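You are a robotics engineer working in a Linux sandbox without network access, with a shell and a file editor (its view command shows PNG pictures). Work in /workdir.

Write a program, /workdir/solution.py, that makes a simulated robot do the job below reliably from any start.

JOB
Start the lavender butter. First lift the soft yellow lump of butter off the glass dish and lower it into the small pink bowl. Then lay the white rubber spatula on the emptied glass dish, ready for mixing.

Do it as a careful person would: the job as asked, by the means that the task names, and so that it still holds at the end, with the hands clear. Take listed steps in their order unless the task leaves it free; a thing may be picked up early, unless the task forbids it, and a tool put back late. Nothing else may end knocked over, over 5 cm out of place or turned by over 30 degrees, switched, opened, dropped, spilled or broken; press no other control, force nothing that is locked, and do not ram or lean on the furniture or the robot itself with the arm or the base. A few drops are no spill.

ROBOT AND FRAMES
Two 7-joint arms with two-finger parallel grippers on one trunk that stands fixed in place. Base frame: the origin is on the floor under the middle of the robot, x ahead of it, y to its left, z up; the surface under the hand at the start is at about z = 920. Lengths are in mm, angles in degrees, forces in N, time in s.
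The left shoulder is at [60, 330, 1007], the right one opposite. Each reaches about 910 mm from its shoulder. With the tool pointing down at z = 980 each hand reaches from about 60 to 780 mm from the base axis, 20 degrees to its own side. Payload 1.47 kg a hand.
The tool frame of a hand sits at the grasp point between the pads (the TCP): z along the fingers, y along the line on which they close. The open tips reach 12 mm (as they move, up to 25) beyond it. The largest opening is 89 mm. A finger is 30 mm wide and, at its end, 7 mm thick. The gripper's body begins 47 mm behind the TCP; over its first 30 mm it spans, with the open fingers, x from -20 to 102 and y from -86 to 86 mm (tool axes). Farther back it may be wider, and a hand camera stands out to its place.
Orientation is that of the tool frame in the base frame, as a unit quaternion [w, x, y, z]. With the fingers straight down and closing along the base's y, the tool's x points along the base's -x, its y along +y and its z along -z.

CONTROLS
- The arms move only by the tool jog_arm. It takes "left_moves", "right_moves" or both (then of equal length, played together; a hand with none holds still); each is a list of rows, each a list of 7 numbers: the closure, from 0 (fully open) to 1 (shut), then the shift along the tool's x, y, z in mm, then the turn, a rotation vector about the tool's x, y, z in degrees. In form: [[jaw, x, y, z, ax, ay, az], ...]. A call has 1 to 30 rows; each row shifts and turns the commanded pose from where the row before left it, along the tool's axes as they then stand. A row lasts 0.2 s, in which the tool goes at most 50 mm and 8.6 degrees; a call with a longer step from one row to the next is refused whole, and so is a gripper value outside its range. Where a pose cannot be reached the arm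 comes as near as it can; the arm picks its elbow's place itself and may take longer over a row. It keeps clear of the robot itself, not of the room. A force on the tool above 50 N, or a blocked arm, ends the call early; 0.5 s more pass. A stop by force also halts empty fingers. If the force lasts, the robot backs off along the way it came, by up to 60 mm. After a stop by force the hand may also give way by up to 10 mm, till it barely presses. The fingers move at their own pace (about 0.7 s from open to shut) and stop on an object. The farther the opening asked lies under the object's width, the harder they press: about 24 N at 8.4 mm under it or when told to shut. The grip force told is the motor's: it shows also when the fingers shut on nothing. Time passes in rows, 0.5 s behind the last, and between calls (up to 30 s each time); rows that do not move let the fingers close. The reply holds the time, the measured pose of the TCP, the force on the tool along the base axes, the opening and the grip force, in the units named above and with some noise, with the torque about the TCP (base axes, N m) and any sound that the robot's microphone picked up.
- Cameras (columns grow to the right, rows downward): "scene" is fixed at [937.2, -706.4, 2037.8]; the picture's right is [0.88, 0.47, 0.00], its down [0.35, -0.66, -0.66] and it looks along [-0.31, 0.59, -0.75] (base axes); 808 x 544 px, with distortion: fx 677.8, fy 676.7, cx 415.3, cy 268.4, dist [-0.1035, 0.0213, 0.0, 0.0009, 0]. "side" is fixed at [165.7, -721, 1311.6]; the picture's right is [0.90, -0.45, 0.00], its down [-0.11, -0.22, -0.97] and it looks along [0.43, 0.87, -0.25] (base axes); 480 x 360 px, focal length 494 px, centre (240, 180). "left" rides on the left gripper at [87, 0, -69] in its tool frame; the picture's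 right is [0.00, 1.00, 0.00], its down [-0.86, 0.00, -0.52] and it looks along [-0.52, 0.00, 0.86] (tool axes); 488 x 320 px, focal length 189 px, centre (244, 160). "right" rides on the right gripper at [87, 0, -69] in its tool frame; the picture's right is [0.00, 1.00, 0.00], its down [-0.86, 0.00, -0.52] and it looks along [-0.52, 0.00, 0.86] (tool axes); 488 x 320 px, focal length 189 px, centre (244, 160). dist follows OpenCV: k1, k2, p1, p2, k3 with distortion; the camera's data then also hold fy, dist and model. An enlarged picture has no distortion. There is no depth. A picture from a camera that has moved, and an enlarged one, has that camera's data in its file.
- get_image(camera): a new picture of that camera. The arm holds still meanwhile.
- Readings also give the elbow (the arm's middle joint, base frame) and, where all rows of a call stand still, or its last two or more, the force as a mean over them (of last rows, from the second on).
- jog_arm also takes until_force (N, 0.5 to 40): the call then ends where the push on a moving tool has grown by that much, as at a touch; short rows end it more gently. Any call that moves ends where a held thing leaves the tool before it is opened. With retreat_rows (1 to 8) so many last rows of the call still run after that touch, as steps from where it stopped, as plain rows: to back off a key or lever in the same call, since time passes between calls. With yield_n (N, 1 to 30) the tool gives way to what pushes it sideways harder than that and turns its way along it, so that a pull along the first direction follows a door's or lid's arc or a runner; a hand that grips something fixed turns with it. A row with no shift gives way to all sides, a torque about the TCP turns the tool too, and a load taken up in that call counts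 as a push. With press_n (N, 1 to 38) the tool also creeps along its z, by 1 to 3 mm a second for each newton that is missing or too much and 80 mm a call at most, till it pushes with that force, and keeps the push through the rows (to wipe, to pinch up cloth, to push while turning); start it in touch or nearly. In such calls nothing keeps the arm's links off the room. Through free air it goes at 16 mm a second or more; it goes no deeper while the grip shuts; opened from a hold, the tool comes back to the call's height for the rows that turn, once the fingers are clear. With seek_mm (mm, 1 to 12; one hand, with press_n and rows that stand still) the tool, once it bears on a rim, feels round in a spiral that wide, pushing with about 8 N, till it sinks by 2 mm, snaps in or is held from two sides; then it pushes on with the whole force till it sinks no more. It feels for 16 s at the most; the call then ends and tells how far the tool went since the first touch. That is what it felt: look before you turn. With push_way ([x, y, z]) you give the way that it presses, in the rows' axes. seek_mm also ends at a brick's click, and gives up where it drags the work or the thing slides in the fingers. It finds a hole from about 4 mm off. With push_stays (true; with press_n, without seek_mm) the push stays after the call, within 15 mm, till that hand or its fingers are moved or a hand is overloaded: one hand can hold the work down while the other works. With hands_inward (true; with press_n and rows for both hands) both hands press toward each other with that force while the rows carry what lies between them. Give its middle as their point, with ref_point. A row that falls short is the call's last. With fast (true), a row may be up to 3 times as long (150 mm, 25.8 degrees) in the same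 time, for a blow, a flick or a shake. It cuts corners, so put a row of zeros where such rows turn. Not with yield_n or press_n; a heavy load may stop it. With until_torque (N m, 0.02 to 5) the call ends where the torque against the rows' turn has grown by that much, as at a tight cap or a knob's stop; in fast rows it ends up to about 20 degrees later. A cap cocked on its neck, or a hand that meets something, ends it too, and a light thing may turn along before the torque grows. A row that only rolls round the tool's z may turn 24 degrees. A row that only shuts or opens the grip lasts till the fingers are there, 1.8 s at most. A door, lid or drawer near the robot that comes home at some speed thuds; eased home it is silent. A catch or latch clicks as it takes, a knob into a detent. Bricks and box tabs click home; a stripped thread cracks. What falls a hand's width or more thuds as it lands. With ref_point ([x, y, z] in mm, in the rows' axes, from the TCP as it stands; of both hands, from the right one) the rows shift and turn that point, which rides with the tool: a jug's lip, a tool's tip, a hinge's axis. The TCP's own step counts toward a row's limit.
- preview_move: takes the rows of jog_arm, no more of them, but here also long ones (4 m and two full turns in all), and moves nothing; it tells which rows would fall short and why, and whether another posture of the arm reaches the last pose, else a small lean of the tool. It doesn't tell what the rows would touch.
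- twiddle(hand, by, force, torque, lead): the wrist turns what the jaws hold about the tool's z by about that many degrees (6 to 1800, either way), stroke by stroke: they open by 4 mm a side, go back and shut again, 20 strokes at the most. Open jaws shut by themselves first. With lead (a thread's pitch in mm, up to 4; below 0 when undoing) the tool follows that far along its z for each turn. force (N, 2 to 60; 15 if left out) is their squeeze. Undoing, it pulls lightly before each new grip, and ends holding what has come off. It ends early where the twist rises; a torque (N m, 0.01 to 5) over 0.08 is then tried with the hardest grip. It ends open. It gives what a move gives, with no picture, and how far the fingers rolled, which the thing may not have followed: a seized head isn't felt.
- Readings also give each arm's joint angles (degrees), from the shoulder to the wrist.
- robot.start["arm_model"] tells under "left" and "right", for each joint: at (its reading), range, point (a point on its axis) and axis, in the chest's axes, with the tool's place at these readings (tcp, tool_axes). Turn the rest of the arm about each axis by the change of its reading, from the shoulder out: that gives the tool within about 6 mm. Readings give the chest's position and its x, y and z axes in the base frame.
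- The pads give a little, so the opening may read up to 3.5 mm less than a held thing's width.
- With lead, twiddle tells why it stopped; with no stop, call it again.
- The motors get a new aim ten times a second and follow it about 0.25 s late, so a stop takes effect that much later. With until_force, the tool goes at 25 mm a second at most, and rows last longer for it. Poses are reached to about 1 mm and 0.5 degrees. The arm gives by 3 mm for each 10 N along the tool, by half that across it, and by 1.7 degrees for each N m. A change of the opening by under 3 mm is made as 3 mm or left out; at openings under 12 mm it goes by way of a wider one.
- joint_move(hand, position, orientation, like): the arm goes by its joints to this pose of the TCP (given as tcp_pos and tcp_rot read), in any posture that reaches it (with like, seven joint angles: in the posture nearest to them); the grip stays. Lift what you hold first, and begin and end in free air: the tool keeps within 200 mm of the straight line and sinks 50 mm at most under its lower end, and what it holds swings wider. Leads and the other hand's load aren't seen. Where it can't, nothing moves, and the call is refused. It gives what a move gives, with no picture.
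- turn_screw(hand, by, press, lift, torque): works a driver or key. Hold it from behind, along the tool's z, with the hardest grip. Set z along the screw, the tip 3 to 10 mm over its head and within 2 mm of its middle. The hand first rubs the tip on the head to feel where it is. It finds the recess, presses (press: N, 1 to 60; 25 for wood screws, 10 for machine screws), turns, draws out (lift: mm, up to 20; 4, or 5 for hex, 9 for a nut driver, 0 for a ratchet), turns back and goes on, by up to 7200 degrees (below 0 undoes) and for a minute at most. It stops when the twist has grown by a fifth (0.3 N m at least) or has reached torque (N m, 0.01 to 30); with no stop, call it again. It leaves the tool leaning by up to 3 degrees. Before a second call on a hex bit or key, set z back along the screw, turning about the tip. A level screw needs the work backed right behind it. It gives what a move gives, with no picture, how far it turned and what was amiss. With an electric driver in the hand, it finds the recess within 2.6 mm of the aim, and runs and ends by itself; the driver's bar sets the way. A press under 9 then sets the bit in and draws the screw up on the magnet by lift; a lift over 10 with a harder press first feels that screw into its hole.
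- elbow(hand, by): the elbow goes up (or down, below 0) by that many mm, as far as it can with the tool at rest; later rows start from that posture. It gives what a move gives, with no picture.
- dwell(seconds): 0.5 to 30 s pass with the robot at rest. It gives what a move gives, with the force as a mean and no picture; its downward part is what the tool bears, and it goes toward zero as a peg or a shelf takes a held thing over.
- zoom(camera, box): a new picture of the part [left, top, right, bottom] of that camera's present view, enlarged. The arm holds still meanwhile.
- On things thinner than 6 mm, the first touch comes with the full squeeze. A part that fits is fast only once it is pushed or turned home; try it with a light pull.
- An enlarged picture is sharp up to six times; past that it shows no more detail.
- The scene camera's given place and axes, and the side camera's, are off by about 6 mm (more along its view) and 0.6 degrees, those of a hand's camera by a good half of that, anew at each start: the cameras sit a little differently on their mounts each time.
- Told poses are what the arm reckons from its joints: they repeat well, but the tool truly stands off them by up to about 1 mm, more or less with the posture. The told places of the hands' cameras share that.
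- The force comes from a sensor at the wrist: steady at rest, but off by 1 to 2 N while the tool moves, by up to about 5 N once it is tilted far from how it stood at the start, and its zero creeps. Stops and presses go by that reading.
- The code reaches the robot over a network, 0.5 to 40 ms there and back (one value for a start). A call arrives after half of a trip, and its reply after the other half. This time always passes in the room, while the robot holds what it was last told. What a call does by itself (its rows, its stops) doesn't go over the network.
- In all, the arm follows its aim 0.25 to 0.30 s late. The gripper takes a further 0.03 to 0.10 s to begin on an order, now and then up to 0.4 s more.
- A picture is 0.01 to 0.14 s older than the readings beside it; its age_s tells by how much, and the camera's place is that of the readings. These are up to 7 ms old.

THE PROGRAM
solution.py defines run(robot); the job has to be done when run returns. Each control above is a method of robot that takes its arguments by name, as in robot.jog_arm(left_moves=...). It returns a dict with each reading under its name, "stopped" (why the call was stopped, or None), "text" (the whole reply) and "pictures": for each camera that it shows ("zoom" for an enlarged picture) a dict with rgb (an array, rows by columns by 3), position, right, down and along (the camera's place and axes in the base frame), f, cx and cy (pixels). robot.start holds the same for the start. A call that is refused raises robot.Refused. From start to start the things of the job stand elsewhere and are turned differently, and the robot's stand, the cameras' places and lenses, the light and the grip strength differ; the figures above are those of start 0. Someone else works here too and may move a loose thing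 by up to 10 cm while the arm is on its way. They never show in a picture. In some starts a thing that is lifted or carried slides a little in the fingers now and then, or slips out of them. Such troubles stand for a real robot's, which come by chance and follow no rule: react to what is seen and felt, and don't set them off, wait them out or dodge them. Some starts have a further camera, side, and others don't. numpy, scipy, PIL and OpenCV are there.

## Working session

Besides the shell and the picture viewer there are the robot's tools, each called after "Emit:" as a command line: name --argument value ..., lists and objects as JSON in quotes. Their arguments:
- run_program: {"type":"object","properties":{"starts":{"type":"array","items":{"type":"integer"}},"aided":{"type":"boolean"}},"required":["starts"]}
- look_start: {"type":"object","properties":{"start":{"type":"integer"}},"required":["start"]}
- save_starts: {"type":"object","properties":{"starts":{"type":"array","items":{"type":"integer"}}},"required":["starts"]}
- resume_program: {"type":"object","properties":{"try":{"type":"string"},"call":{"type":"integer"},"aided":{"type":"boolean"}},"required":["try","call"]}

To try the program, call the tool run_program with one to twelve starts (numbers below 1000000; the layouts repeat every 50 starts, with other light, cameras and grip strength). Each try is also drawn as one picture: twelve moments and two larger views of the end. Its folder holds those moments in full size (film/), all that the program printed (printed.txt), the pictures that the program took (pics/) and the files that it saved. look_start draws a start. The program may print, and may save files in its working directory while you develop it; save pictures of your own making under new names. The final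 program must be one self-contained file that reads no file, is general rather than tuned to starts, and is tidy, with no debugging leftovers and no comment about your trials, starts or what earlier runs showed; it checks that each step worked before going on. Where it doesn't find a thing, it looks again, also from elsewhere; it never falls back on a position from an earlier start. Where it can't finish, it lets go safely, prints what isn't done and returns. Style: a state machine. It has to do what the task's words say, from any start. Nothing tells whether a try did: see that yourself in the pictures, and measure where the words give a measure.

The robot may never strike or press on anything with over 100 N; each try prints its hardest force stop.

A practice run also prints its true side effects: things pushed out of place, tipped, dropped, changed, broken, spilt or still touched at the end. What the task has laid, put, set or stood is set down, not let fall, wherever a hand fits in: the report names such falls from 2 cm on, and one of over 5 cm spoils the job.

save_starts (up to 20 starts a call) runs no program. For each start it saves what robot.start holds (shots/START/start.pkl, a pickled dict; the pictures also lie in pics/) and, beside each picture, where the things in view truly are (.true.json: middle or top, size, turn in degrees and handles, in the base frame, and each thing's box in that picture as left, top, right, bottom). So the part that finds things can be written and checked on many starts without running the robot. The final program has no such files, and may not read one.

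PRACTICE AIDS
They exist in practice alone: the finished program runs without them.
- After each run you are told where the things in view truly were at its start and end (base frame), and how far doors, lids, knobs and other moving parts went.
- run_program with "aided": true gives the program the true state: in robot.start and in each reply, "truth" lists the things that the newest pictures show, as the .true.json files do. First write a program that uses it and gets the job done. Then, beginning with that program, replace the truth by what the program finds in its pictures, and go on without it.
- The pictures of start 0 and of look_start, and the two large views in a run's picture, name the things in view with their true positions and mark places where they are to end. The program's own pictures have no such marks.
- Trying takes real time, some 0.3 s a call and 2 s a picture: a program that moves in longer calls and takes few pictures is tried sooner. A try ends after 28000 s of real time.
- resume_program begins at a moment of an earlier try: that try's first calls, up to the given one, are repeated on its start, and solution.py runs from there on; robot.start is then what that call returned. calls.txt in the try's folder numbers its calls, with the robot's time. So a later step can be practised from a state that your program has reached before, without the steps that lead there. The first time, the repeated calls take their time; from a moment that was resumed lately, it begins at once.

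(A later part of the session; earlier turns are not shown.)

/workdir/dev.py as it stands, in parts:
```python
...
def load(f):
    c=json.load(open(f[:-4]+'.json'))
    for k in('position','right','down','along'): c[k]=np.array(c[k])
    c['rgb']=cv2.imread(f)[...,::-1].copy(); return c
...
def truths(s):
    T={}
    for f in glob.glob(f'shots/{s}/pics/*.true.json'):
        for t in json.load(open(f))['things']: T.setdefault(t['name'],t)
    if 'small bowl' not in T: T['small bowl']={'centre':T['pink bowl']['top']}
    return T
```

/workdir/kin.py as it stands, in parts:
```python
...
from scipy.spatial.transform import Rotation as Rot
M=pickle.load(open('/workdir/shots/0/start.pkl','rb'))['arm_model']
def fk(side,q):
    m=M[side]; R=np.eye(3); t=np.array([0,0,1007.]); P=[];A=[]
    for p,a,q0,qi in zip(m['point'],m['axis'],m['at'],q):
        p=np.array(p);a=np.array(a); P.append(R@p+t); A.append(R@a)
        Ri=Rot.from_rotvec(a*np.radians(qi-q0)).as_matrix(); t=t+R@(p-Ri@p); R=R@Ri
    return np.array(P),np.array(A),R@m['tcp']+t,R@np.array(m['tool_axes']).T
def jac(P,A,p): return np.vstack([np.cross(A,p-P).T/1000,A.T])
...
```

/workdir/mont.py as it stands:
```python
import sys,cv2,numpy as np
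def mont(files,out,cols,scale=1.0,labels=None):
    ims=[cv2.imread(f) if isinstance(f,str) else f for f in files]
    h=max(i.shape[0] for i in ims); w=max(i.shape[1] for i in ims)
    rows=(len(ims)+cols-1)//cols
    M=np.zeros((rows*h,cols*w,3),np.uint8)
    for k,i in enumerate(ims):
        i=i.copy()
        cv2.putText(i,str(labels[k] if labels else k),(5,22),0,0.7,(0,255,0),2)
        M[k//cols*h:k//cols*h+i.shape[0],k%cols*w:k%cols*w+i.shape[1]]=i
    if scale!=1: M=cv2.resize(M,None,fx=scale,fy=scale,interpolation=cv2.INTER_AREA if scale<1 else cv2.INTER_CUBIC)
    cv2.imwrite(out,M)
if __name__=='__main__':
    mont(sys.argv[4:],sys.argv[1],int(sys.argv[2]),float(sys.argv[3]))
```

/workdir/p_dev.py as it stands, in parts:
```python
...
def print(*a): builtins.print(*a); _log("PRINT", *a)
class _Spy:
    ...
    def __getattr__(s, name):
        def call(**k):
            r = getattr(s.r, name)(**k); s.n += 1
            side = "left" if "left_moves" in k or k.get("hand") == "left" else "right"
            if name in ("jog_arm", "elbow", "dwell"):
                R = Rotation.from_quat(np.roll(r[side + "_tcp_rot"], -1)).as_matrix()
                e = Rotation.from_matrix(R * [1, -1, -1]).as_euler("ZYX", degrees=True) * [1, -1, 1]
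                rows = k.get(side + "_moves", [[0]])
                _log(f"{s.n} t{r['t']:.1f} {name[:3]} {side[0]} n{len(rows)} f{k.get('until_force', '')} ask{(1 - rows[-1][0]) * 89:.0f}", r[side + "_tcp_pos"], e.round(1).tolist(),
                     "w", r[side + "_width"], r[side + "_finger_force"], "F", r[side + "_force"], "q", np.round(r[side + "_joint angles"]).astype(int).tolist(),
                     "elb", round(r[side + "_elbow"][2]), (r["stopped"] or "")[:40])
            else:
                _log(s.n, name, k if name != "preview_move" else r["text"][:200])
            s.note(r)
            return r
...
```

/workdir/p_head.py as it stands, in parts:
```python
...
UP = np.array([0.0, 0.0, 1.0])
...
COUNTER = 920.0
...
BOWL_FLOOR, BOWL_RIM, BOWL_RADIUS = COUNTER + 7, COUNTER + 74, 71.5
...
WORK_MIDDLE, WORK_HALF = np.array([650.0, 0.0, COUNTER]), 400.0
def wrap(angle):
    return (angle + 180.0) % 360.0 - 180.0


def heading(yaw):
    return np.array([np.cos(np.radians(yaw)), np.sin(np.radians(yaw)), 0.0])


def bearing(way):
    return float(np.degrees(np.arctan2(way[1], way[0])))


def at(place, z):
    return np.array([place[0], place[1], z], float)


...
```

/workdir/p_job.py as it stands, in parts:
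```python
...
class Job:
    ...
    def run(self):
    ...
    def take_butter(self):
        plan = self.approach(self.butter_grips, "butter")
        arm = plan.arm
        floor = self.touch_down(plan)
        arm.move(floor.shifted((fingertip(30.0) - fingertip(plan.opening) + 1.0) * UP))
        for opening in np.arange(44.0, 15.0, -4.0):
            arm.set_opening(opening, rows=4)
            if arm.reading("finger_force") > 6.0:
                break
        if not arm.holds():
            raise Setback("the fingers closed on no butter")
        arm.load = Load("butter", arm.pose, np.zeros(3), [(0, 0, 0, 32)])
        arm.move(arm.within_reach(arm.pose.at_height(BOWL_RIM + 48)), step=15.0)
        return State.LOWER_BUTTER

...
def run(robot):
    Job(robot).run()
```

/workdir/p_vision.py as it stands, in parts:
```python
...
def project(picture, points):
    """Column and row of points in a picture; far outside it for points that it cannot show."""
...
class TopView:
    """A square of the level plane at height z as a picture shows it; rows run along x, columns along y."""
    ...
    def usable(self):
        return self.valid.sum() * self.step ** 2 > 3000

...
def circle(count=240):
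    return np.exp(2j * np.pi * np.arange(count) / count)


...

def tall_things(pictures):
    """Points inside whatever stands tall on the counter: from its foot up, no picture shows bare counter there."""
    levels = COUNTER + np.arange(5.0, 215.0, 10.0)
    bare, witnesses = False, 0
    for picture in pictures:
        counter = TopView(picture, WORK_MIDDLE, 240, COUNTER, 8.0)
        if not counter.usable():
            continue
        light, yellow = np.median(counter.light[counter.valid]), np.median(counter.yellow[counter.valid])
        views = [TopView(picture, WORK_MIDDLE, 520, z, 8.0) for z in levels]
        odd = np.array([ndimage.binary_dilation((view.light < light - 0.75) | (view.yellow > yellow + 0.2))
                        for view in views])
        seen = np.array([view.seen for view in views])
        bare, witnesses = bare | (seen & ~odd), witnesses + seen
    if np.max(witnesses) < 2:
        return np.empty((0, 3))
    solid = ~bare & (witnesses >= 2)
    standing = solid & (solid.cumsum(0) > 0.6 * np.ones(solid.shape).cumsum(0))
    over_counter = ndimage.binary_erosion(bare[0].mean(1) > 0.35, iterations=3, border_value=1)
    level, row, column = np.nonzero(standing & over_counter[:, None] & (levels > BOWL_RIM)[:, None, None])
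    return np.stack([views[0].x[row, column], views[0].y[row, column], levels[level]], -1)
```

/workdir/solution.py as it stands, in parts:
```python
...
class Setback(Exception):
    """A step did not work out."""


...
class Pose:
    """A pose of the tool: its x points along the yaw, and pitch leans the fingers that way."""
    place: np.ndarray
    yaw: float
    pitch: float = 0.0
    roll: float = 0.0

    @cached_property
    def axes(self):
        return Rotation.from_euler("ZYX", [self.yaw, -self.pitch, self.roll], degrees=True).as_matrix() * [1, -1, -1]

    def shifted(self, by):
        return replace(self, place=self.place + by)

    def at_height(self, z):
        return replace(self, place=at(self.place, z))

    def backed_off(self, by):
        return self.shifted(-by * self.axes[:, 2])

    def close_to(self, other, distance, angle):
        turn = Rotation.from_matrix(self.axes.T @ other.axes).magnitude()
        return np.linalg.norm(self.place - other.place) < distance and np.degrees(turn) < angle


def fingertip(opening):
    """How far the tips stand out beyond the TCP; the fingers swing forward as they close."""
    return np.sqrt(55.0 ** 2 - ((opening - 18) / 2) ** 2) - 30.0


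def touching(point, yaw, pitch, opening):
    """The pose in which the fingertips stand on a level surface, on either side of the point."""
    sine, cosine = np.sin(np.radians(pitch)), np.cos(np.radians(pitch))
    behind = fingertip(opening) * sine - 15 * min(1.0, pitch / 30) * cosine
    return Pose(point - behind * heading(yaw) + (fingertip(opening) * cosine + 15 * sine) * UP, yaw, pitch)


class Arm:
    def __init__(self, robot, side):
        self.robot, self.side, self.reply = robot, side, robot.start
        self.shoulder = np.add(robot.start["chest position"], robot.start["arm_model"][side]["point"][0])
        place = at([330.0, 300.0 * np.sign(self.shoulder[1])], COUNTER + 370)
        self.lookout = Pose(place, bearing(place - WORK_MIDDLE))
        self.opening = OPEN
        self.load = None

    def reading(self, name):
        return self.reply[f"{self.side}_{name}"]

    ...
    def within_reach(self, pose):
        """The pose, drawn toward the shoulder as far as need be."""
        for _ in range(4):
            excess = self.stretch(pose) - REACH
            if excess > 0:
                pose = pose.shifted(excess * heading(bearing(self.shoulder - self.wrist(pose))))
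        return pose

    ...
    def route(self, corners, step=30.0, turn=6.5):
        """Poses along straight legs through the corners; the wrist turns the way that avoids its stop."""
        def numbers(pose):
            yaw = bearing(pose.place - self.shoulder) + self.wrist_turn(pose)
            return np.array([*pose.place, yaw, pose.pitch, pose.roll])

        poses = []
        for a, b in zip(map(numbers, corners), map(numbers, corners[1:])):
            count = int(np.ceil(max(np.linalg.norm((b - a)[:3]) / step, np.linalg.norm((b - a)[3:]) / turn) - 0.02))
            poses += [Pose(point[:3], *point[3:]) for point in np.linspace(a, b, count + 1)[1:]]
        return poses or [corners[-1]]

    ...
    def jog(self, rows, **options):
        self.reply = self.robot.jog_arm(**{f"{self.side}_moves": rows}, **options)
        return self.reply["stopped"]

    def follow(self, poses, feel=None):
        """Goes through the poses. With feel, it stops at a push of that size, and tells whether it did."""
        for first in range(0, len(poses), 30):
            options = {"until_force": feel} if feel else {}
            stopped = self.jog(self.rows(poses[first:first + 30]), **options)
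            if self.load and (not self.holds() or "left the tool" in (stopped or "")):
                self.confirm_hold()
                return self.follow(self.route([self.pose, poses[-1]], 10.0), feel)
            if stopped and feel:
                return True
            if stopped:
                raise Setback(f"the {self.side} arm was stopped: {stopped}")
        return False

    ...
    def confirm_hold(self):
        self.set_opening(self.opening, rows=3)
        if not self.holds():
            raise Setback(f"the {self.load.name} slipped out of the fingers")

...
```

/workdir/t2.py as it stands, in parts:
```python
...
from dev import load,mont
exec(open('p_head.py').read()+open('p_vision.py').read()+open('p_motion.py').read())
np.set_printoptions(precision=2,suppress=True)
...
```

View /workdir/v/a.png

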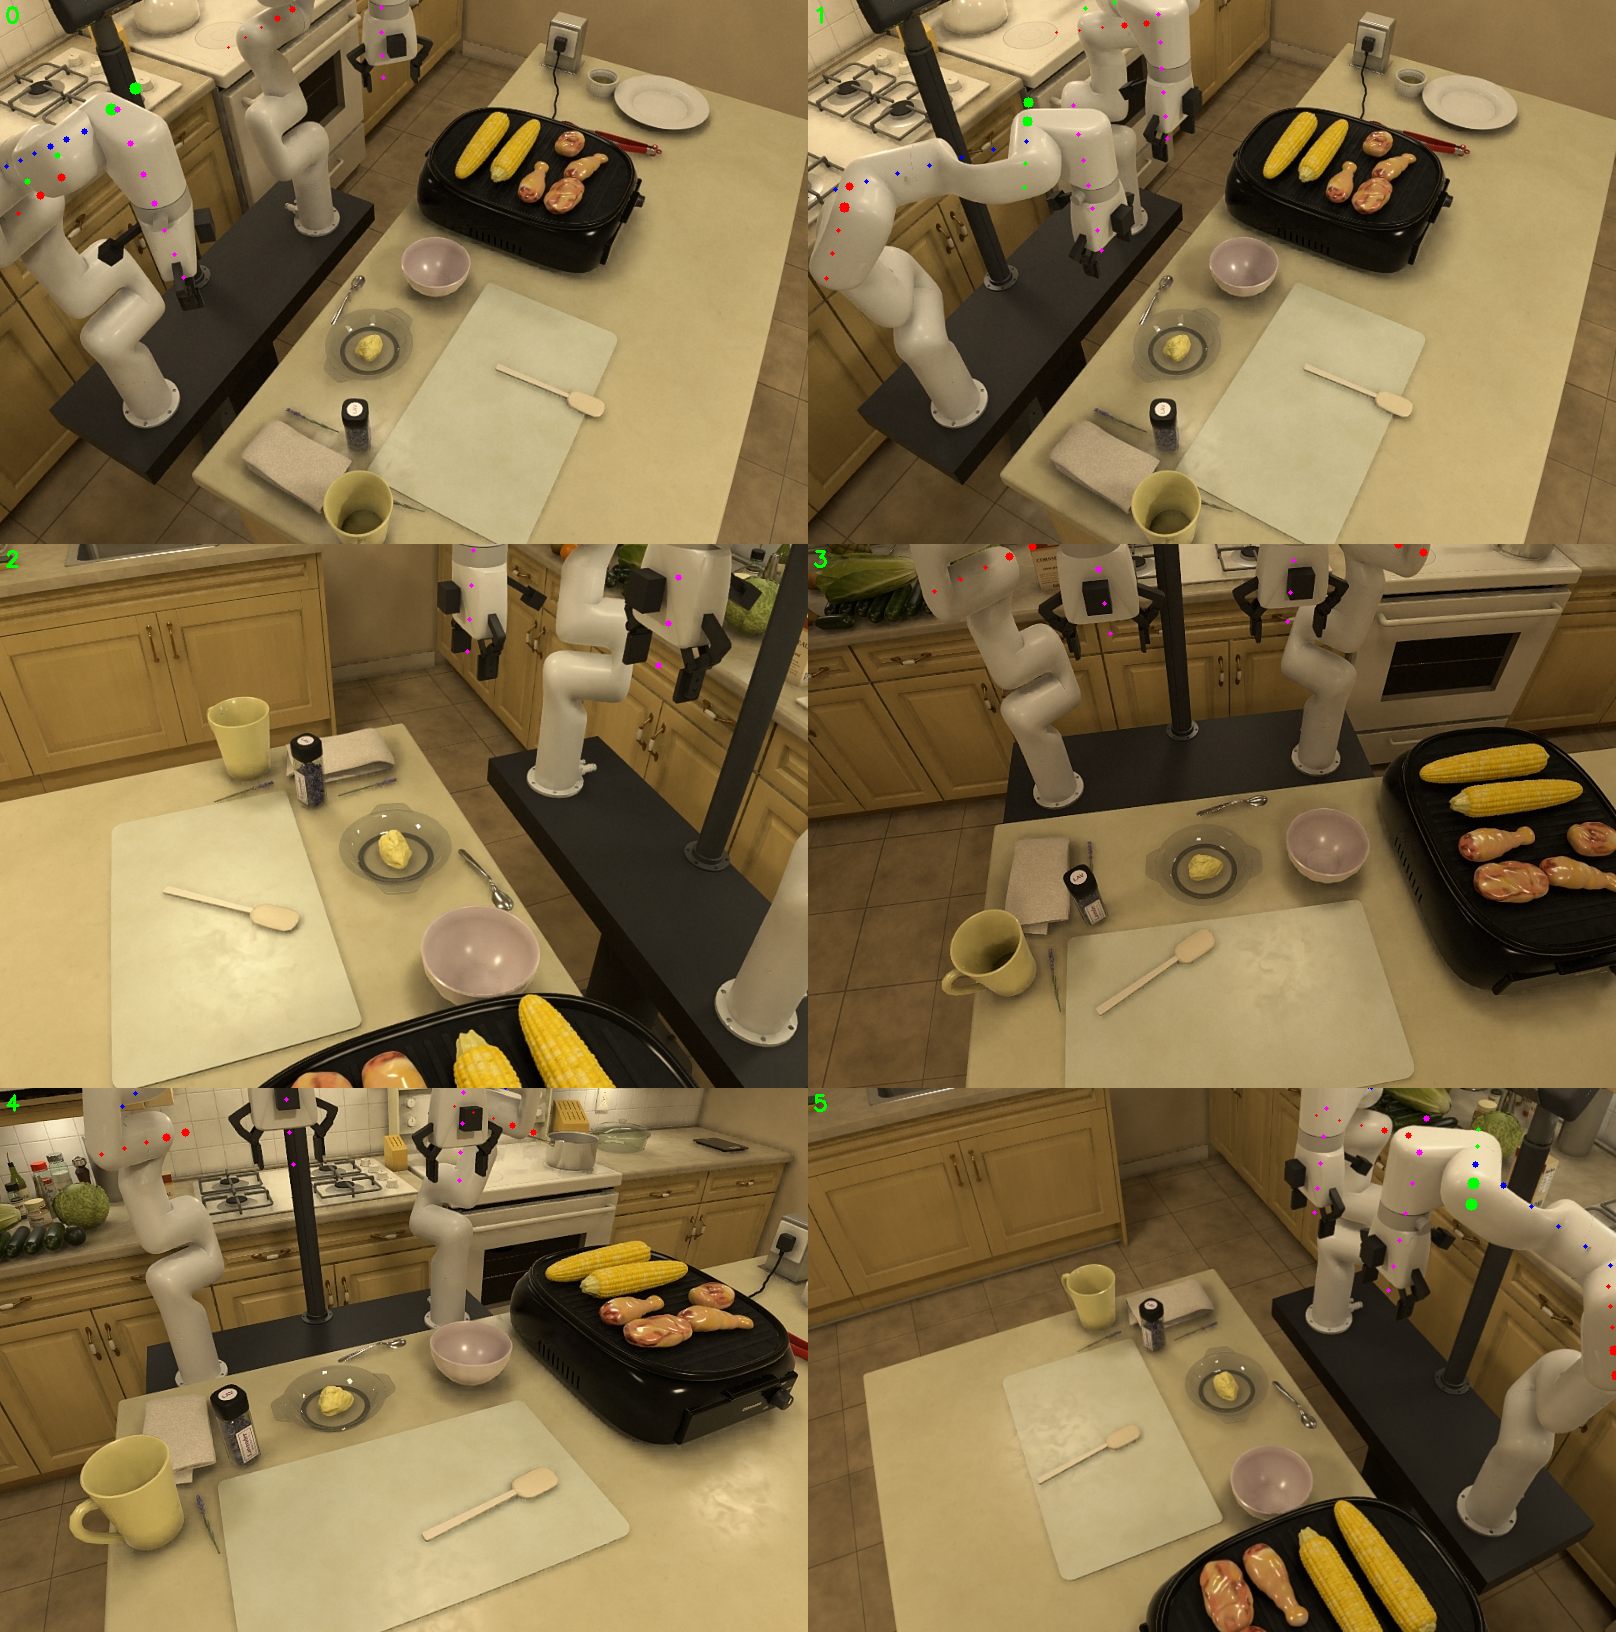

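```bash
cd /workdir && export OMP_NUM_THREADS=1 OPENBLAS_NUM_THREADS=1
python3 - <<'E'
s=open('p_vision.py').read()
i=s.index('def tall_things')
s=s[:i]+'''def front_edge(picture):
    """The x at which the light counter ends toward the robot, in a picture taken from across the counter."""
    view = TopView(picture, WORK_MIDDLE, 480, COUNTER, 8.0)
    middle = len(view.x) // 2
    light = np.percentile((view.light * view.seen)[:middle, middle - 40:middle + 25], 70, axis=1)
    off_counter = np.flatnonzero(light < np.median(light[-20:]) - 0.45)
    return view.x[off_counter.max(initial=0), 0]


def tall_things(pictures):
    """Points inside whatever stands tall on the counter: from its foot up, no picture shows bare counter there."""
    levels = COUNTER + np.arange(5.0, 215.0, 10.0)
    bare, witnesses = False, 0
    for picture in pictures:
        counter = TopView(picture, WORK_MIDDLE, 240, COUNTER, 8.0)
        if not counter.usable():
            continue
        light, yellow = np.median(counter.light[counter.valid]), np.median(counter.yellow[counter.valid])
        views = [TopView(picture, WORK_MIDDLE, 560, z, 8.0) for z in levels]
        odd = np.array([ndimage.binary_dilation((view.light < light - 0.75) | (view.yellow > yellow + 0.2))
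                        for view in views])
        seen = np.array([view.seen for view in views])
        bare, witnesses = bare | (seen & ~odd), witnesses + seen
    if np.max(witnesses) < 2:
        return np.empty((0, 3))
    solid = ~bare & (witnesses >= 2)
    standing = solid & (solid.cumsum(0) > 0.6 * np.ones(solid.shape).cumsum(0))
    over_counter = views[0].x > front_edge(pictures[0]) + 35
    level, row, column = np.nonzero(standing & over_counter & (levels > BOWL_RIM)[:, None, None])
    return np.stack([views[0].x[row, column], views[0].y[row, column], levels[level]], -1)
'''
open('p_vision.py','w').write(s)
E
cat > p_motion.py <<'E'


# ---------------------------------------------------------------------------------------------- moving

OPEN = 89.0
WRIST_BACK, WRIST_ASIDE = 247.0, 76.0     # the wrist's centre from the TCP, along the tool and across it
REACH = 636.0                             # the most asked from shoulder to wrist
WRIST_TURN = 155.0                        # the most asked of the last joint
ELBOW_UP = [0.0, -22.0, 0.0, 82.0, 0.0, 120.0, 137.0]     # the joint angles at the lookout
HAND_BALLS = [(0, 0, -160, 45), (0, 0, -205, 45), (0, 0, -252, 46), (0, 18, -90, 42), (0, -18, -90, 42),
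              (-45, 0, -105, 32), (50, 0, -95, 22), (87, 0, -75, 26)]


class Setback(Exception):
    """A step did not work out."""


@dataclass(frozen=True)
class Pose:
    """A pose of the tool: its x points along the yaw, and pitch leans the fingers that way."""
    place: np.ndarray
    yaw: float
    pitch: float = 0.0
    roll: float = 0.0

    @cached_property
    def axes(self):
        return Rotation.from_euler("ZYX", [self.yaw, -self.pitch, self.roll], degrees=True).as_matrix() * [1, -1, -1]

    def shifted(self, by):
        return replace(self, place=self.place + by)

    def at_height(self, z):
        return replace(self, place=at(self.place, z))

    def backed_off(self, by):
        return self.shifted(-by * self.axes[:, 2])

    def close_to(self, other, distance, angle):
        turn = np.linalg.norm(rotation_vector(self.axes.T @ other.axes))
        return np.linalg.norm(self.place - other.place) < distance and np.degrees(turn) < angle


def rotation_vector(matrix):
    return Rotation.from_matrix(matrix).as_rotvec()


def fingertip(opening):
    """How far the tips stand out beyond the TCP; the fingers swing forward as they close."""
    return np.sqrt(55.0 ** 2 - ((opening - 18) / 2) ** 2) - 30.0


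def touching(point, yaw, pitch, opening):
    """The pose in which the fingertips stand on a level surface, on either side of the point."""
    sine, cosine = np.sin(np.radians(pitch)), np.cos(np.radians(pitch))
    behind = fingertip(opening) * sine - 15 * min(1.0, pitch / 30) * cosine
    return Pose(point - behind * heading(yaw) + (fingertip(opening) * cosine + 15 * sine) * UP, yaw, pitch)


class Linkage:
    """The arm's joints and links, to tell beforehand where the whole arm will pass."""

    def __init__(self, start, side):
        self.model = {name: np.array(values) for name, values in start["arm_model"][side].items()}
        self.chest = np.array(start["chest position"])
        self.shoulder = self.chest + self.model["point"][0]
        self.outward = np.sign(self.shoulder[1])

    def frames(self, angles):
        """The joints' points and axes, and the tool's place and axes."""
        turn, shift, points, axes = np.eye(3), self.chest, [], []
        for point, axis, angle in zip(self.model["point"], self.model["axis"], angles - self.model["at"]):
            points.append(turn @ point + shift)
            axes.append(turn @ axis)
            turn = turn @ cv2.Rodrigues(axis * np.radians(angle))[0]
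            shift = points[-1] - turn @ point
        return np.array(points), np.array(axes), turn @ self.model["tcp"] + shift, turn @ self.model["tool_axes"].T

    def solve(self, angles, pose):
        """Like the arm itself, takes the least change of the joints that gives the pose; None if there is none."""
        for _ in range(6):
            points, axes, place, tool = self.frames(angles)
            error = np.append((pose.place - place) / 1000, rotation_vector(pose.axes @ tool.T))
            if np.linalg.norm(error) < 0.003:
                low, high = self.model["range"].T
                return angles if np.all((low < angles) & (angles < high)) else None
            jacobian = np.vstack([np.cross(axes, place - points).T / 1000, axes.T])
            angles = angles + np.degrees(jacobian.T @ np.linalg.solve(jacobian @ jacobian.T + 1e-5 * np.eye(6), error))
        return None

    def balls(self, angles):
        """Elbow, forearm and wrist as rows of centre and radius; the housings bulge to the outer side."""
        points, axes = self.frames(angles)[:2]
        elbow, wrist = points[3], points[5]
        waist = wrist + 170 * self.outward * axes[4]
        elbow_cap, wrist_cap = elbow + 62 * self.outward * axes[3], wrist + 58 * self.outward * axes[5]
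        big = [points[2], elbow, *np.linspace(elbow_cap, waist, 4)]
        small = [wrist, *np.linspace(wrist_cap, waist, 4)[:3]]
        return [[*centre, 52] for centre in big] + [[*centre, 46] for centre in small]

    def wrist(self, pose):
        along = pose.axes[:, 2]
        on_axis = pose.place - WRIST_BACK * along
        inward = self.shoulder - on_axis
        inward -= (inward @ along) * along
        return on_axis + WRIST_ASIDE * inward / np.linalg.norm(inward)

    def stretch(self, pose):
        return np.linalg.norm(self.wrist(pose) - self.shoulder)

    def wrist_turn(self, pose):
        return wrap(pose.yaw - bearing(pose.place - self.shoulder))

    def reaches(self, pose):
        return abs(self.wrist_turn(pose)) <= WRIST_TURN and self.stretch(pose) <= REACH

    def within_reach(self, pose):
        """The pose, drawn toward the shoulder as far as need be."""
        for _ in range(4):
            excess = self.stretch(pose) - REACH
            if excess <= 0:
                break
            pose = pose.shifted(excess * heading(bearing(self.shoulder - self.wrist(pose))))
        return pose

    def route(self, corners, step=30.0, turn=6.5):
        """Poses along straight legs through the corners; the wrist turns the way that avoids its stop."""
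        def numbers(pose):
            yaw = bearing(pose.place - self.shoulder) + self.wrist_turn(pose)
            return np.array([*pose.place, yaw, pose.pitch, pose.roll])

        poses = []
        for a, b in zip(map(numbers, corners), map(numbers, corners[1:])):
            count = int(np.ceil(max(np.linalg.norm((b - a)[:3]) / step, np.linalg.norm((b - a)[3:]) / turn) - 0.02))
            poses += [Pose(point[:3], *point[3:]) for point in np.linspace(a, b, count + 1)[1:]]
        return poses or [corners[-1]]


class Arm(Linkage):
    def __init__(self, robot, side):
        super().__init__(robot.start, side)
        self.robot, self.side, self.reply = robot, side, robot.start
        place = at([330.0, 300.0 * self.outward], COUNTER + 370)
        self.lookout = Pose(place, bearing(place - WORK_MIDDLE))
        self.opening = OPEN
        self.load = None

    def reading(self, name):
        return self.reply[f"{self.side}_{name}"]

    @property
    def pose(self):
        axes = Rotation.from_quat(np.roll(self.reading("tcp_rot"), -1)).as_matrix()
        yaw, pitch, roll = Rotation.from_matrix(axes * [1, -1, -1]).as_euler("ZYX", degrees=True)
        return Pose(np.array(self.reading("tcp_pos")), yaw, -pitch, roll)

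    def sweep(self, poses, opening):
        """The balls that arm, hand and load fill at each of the poses, or None if the arm cannot follow them."""
        fingers = [(0, side * (opening / 2 + out), z, radius)
                   for side in (1, -1) for out, z, radius in ((0, 5, 18), (18, -40, 26))]
        hand = np.array(HAND_BALLS + fingers + (self.load.balls if self.load else []), float)
        angles, swept = np.array(self.reading("joint angles")), []
        for pose in poses:
            angles = self.solve(angles, pose)
            if angles is None:
                return None
            swept.append([*np.column_stack([pose.place + hand[:, :3] @ pose.axes.T, hand[:, 3]]), *self.balls(angles)])
        return np.array(swept)

    def rows(self, poses):
        rows = []
        for a, b in zip([self.pose] + poses, poses):
            turn = np.degrees(rotation_vector(a.axes.T @ b.axes))
            rows.append([1 - self.opening / OPEN, *(a.axes.T @ (b.place - a.place)).tolist(), *turn.tolist()])
        return rows

    def jog(self, rows, **options):
        self.reply = self.robot.jog_arm(**{f"{self.side}_moves": rows}, **options)
        return self.reply["stopped"]

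    def follow(self, poses, feel=None):
        """Goes through the poses. With feel, it stops at a push of that size, and tells whether it did."""
        for first in range(0, len(poses), 30):
            options = {"until_force": feel} if feel else {}
            stopped = self.jog(self.rows(poses[first:first + 30]), **options)
            if self.load and (not self.holds() or "left the tool" in (stopped or "")):
                self.confirm_hold()
                return self.follow(self.route([self.pose, poses[-1]], 10.0), feel)
            if stopped and feel:
                return True
            if stopped:
                raise Setback(f"the {self.side} arm was stopped: {stopped}")
        return False

    def move(self, *corners, step=30.0, feel=None):
        return self.follow(self.route([self.pose, *corners], step), feel)

    def set_opening(self, opening, rows=1):
        self.opening = float(np.clip(opening, 0.0, OPEN))
        self.jog([[1 - self.opening / OPEN, 0, 0, 0, 0, 0, 0]] * rows)

    def holds(self):
        return self.reading("finger_force") > 2.0 and self.reading("width") > 5.0

    def confirm_hold(self):
        self.set_opening(self.opening, rows=3)
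        if not self.holds():
            raise Setback(f"the {self.load.name} slipped out of the fingers")

    def swing_to_lookout(self):
        """From high up, by the joints; this also takes back whatever the elbow has wandered."""
        orientation = np.roll(Rotation.from_matrix(self.lookout.axes).as_quat(), 1)
        self.reply = self.robot.joint_move(hand=self.side, position=self.lookout.place.tolist(),
                                           orientation=orientation.tolist(), like=ELBOW_UP)
E
cat > t3.py <<'E'
from dev import load,mont,pickle,truths,glob
exec(open('p_head.py').read()+open('p_vision.py').read()+open('p_motion.py').read())
ims=[]
for f,s0,qs in (('runs/008_start0/pics/011_scene.png',0,{'left':[7,-22,0,82,0,120,143],'right':[1,-22,3,82,2,120,141]}),
  *[(f'shots/{s}/pics/000_scene.png',s,None) for s in (0,13,1)]):
    c=load(f); d=pickle.load(open(f'shots/{s0}/start.pkl','rb'))
    if qs is None: qs={s:d[s+'_joint angles'] for s in('left','right')}
    im=c['rgb'][...,::-1].copy()
    for s,q in qs.items():
        L=Linkage(d,s); q=np.array(q,float); _,_,p,R=L.frames(q)
        for b in L.balls(q)+[[*(p+R@h[:3]),h[3]] for h in np.array(HAND_BALLS,float)]:
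            P=np.array(b[:3]); u,v=project(c,P); dd=(P-c['position'])@c['along']
            if abs(u)<3000 and abs(v)<3000: cv2.circle(im,(int(u),int(v)),max(1,int(b[3]*c['f']/dd)),(0,0,255) if s=='left' else (255,0,0),1)
    ims.append(im)
mont(ims,'v/a.png',2)
for s in list(range(30))+list(range(50,70)):
    print(s,int(front_edge(load(f'shots/{s}/pics/000_scene.png'))-truths(s)['jar cap']['centre'][0]),end='; ')
E
python3 t3.py
```

```text
0 -229; 1 -243; 2 -245; 3 -247; 4 -245; 5 -211; 6 -229; 7 -229; 8 -269; 9 -237; 10 -229; 11 -239; 12 -261; 13 -245; 14 -245; 15 -231; 16 -235; 17 -235; 18 -231; 19 -253; 20 -245; 21 -229; 22 -245; 23 -237; 24 -229; 25 -237; 26 -233; 27 -255; 28 -245; 29 -251; 50 -253; 51 -227; 52 -221; 53 -239; 54 -253; 55 -219; 56 -229; 57 -237; 58 -229; 59 -253; 60 -237; 61 -231; 62 -221; 63 -229; 64 -237; 65 -247; 66 -227; 67 -211; 68 -255; 69 -221; 
```

View /workdir/v/a.png

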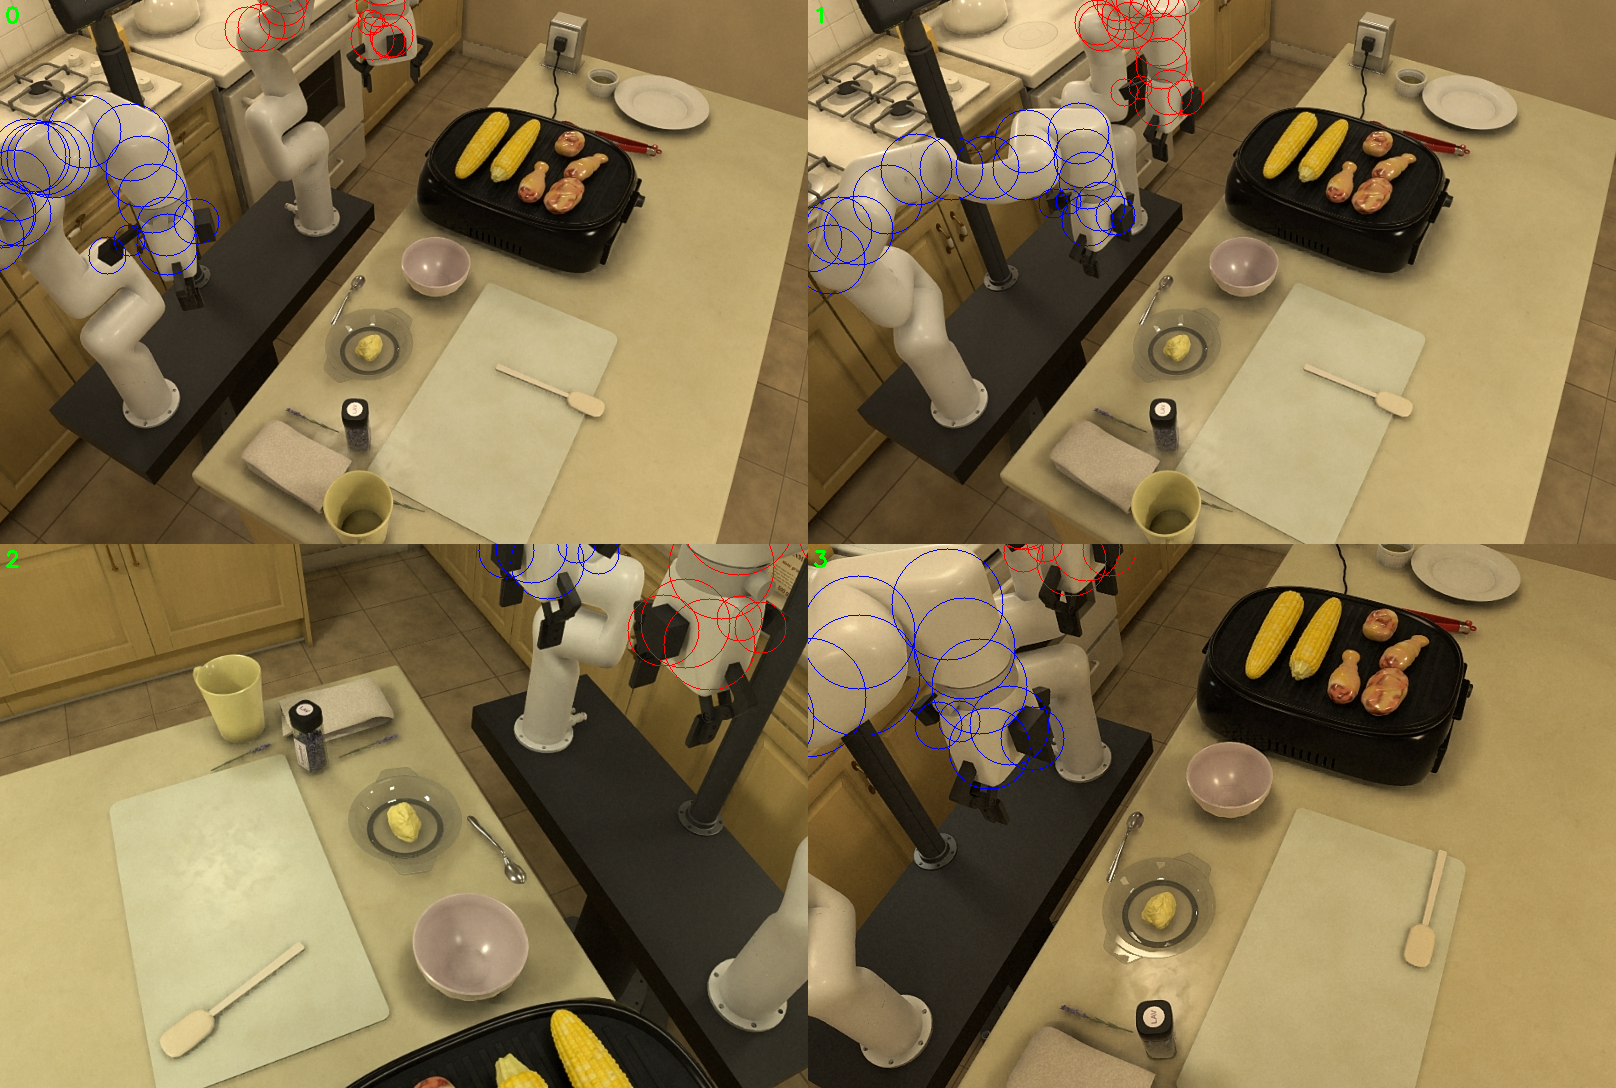

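```bash
cd /workdir && export OMP_NUM_THREADS=1 OPENBLAS_NUM_THREADS=1
python3 - <<'E'
s=open('p_vision.py').read()
s=s.replace('''    over_counter = views[0].x > front_edge(pictures[0]) + 35
    level, row, column = np.nonzero(standing & over_counter & (levels > BOWL_RIM)[:, None, None])
''','''    certain = standing & (views[0].x > front_edge(pictures[0]) + 35) & (levels > BOWL_RIM)[:, None, None]
    level, row, column = np.nonzero(certain | (standing & np.roll(certain, -4, axis=1)))
''')
open('p_vision.py','w').write(s)
E
cat > hm.py <<'E'
import sys
from dev import load,mont,pickle,truths,glob
exec(open('p_head.py').read()+open('p_vision.py').read())
def hmap(run):
    s=int(run.split('start')[-1]); T=truths(s%50)
    g=lambda c: load(sorted(f for f in glob.glob(f'{run}/pics/*_{c}.png') if '/000_' not in f)[0])
    P=tall_things([g(c) for c in('scene','left','right')])
    im=np.zeros((141,141),'u1')
    for p in P: i=(int((p[0]-90)/8),int((p[1]+560)/8)); im[i]=max(im[i],(p[2]-920))
    im=cv2.resize(cv2.applyColorMap(im,cv2.COLORMAP_TURBO),None,fx=3,fy=3,interpolation=0)
    for n,r in (('jar cap',23),('small bowl',71),('glass dish',85)):
        c=T[n]['centre']; cv2.circle(im,(int((c[1]+564)/8*3),int((c[0]-86)/8*3)),int(r*3/8),(255,255,255),1)
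    near=P[np.hypot(*(P[:,:2]-T['jar cap']['centre'][:2]).T)<50]; print(s,'jar top',near[:,2].max() if len(near) else None,len(near),end='; ')
    return im[60:340]
if __name__=='__main__':
    mont([hmap(r) for r in sys.argv[1:]],'v/h.png',4,labels=[r.split('start')[-1] for r in sys.argv[1:]])
E
python3 hm.py runs/008_start0 runs/008_start7; ls runs/008_start0/pics/*.png | tr '\n' ' '; grep -E "find|plan" runs/008_start7/log.txt | cut -c1-150
python3 mont.py v/a.png 4 1 runs/008_start0/pics/{012_left,013_right,016_right,028_right}.png $(ls runs/008_start0/pics/*_left.png | tail -n 5 | head -n 4) v/h.png;  python3 mont.py v/a.png 4 1 runs/008_start0/pics/{012_left,013_right,016_right,028_right}.png $(ls runs/008_start0/pics/*_left.png | tail -n 5 | head -n 4) runs/008_start7/pics/{018,032}_left.png $(ls runs/008_start7/pics/*_right.png | tail -n 3 | head -n 2)
```

```text
0 jar top 1125.0 118; 7 jar top 1125.0 125; runs/008_start0/pics/000_left.png runs/008_start0/pics/000_right.png runs/008_start0/pics/000_scene.png runs/008_start0/pics/000_side.png runs/008_start0/pics/011_scene.png runs/008_start0/pics/012_left.png runs/008_start0/pics/013_right.png runs/008_start0/pics/016_right.png runs/008_start0/pics/028_right.png runs/008_start0/pics/039_scene.png runs/008_start0/pics/040_left.png runs/008_start0/pics/041_right.png runs/008_start0/pics/045_left.png runs/008_start0/pics/070_scene.png runs/008_start0/pics/071_left.png runs/008_start0/pics/072_right.png runs/008_start0/pics/076_left.png runs/008_start0/pics/087_left.png runs/008_start0/pics/097_scene.png runs/008_start0/pics/098_left.png runs/008_start0/pics/099_right.png    find dish cam [975.0, 480.0, 1565.0] 400.0 ([507.5, -90.0, 922.0], 0.0, 0, 0.79)
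   find bowl cam [975.0, 480.0, 1565.0] 400.0 ([535.0, 152.5, 994.0], 0.0, 0, 0.95)
   find butter cam [975.0, 480.0, 1565.0] 140.0 ([507.7, -85.6, 940.0], 69.0, 59, 3349.0)
   find spatula cam [975.0, 480.0, 1565.0] 400.0 ([678.8, -102.5, 929.0], 297.0, 0, 0.95)
   plan butter 97 left [508.0, -86.0, 946.0] 69 0.0 skew 0 along 0.0  cost 1.3 clear 20 stretch 566 0.1
   find butter cam [538.0, -5.0, 1095.0] 140.0 ([502.9, -85.2, 940.0], 93.0, 50, 2305.0)
   plan butter 97 left [503.0, -85.0, 946.0] 93 0.0 skew 0 along 0.0  cost 0.2 clear 20 stretch 563 0.1
   find butter cam [498.0, 2.0, 1096.0] 140.0 ([502.6, -83.8, 940.0], 102.0, 46, 2114.0)
   plan butter 97 left [503.0, -84.0, 946.0] 102 0.0 skew 0 along 0.0  cost 0.1 clear 20 stretch 562 0.1
   plan bowl 63 left [535.0, 152.0, 956.0] 120 0.0 skew -60 along 0.0  cost 0.6 clear 20 stretch 474 0.0
   find bowl cam [492.0, 227.0, 1112.0] 140.0 ([533.5, 157.0, 994.0], 0.0, 0, 0.88)
   plan bowl 63 left [534.0, 157.0, 956.0] 120 0.0 skew -60 along 0.0  cost 0.0 clear 20 stretch 471 0.0
   find dish cam [975.0, 480.0, 1565.0] 140.0 ([507.5, -90.0, 922.0], 0.0, 0, 0.9)
   find bowl cam [975.0, 480.0, 1565.0] 140.0 ([535.0, 152.5, 994.0], 0.0, 0, 0.91)
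   find butter cam [975.0, 480.0, 1565.0] 140.0 ([532.2, 147.3, 940.0], 132.0, 52, 2576.0)
   find spatula cam [975.0, 480.0, 1565.0] 140.0 ([678.8, -102.5, 929.0], 297.0, 0, 0.95)
   plan spatula 370 right [684.0, -113.0, 947.0] -63 0 skew 0 along 12.0  cost 1.4 clear 20 stretch 614 0.2
   find spatula cam [719.0, -192.0, 1093.0] 140.0 ([680.0, -95.0, 929.0], 296.0, 0, 0.96)
   plan spatula 357 right [685.0, -106.0, 947.0] -64 0 skew 0 along 12.0  cost 0.0 clear 20 stretch 617 0.2
   plan dish 32 right [513.0, -100.0, 976.0] -60 0.060682905840581676 skew -60 along 0.0  cost 0.5 clear 20 stretch 483 0.0
   find dish cam [557.0, -174.0, 1071.0] 140.0 ([507.5, -81.0, 922.0], 0.0, 0, 0.69)
   plan dish 32 right [513.0, -91.0, 976.0] -60 0.060682905840581676 skew -60 along 0.0  cost 0.0 clear 20 stretch 487 0.0
   find dish cam [975.0, 480.0, 1565.0] 140.0 ([507.5, -90.0, 922.0], 0.0, 0, 0.76)
   find bowl cam [975.0, 480.0, 1565.0] 140.0 ([535.0, 152.5, 994.0], 0.0, 0, 0.91)
   find butter cam [975.0, 480.0, 1565.0] 140.0 ([532.6, 147.4, 940.0], 135.0, 52, 2586.0)
   find spatula cam [975.0, 480.0, 1565.0] 140.0 ([513.8, -84.8, 956.0], 301.0, 0, 0.87)
```

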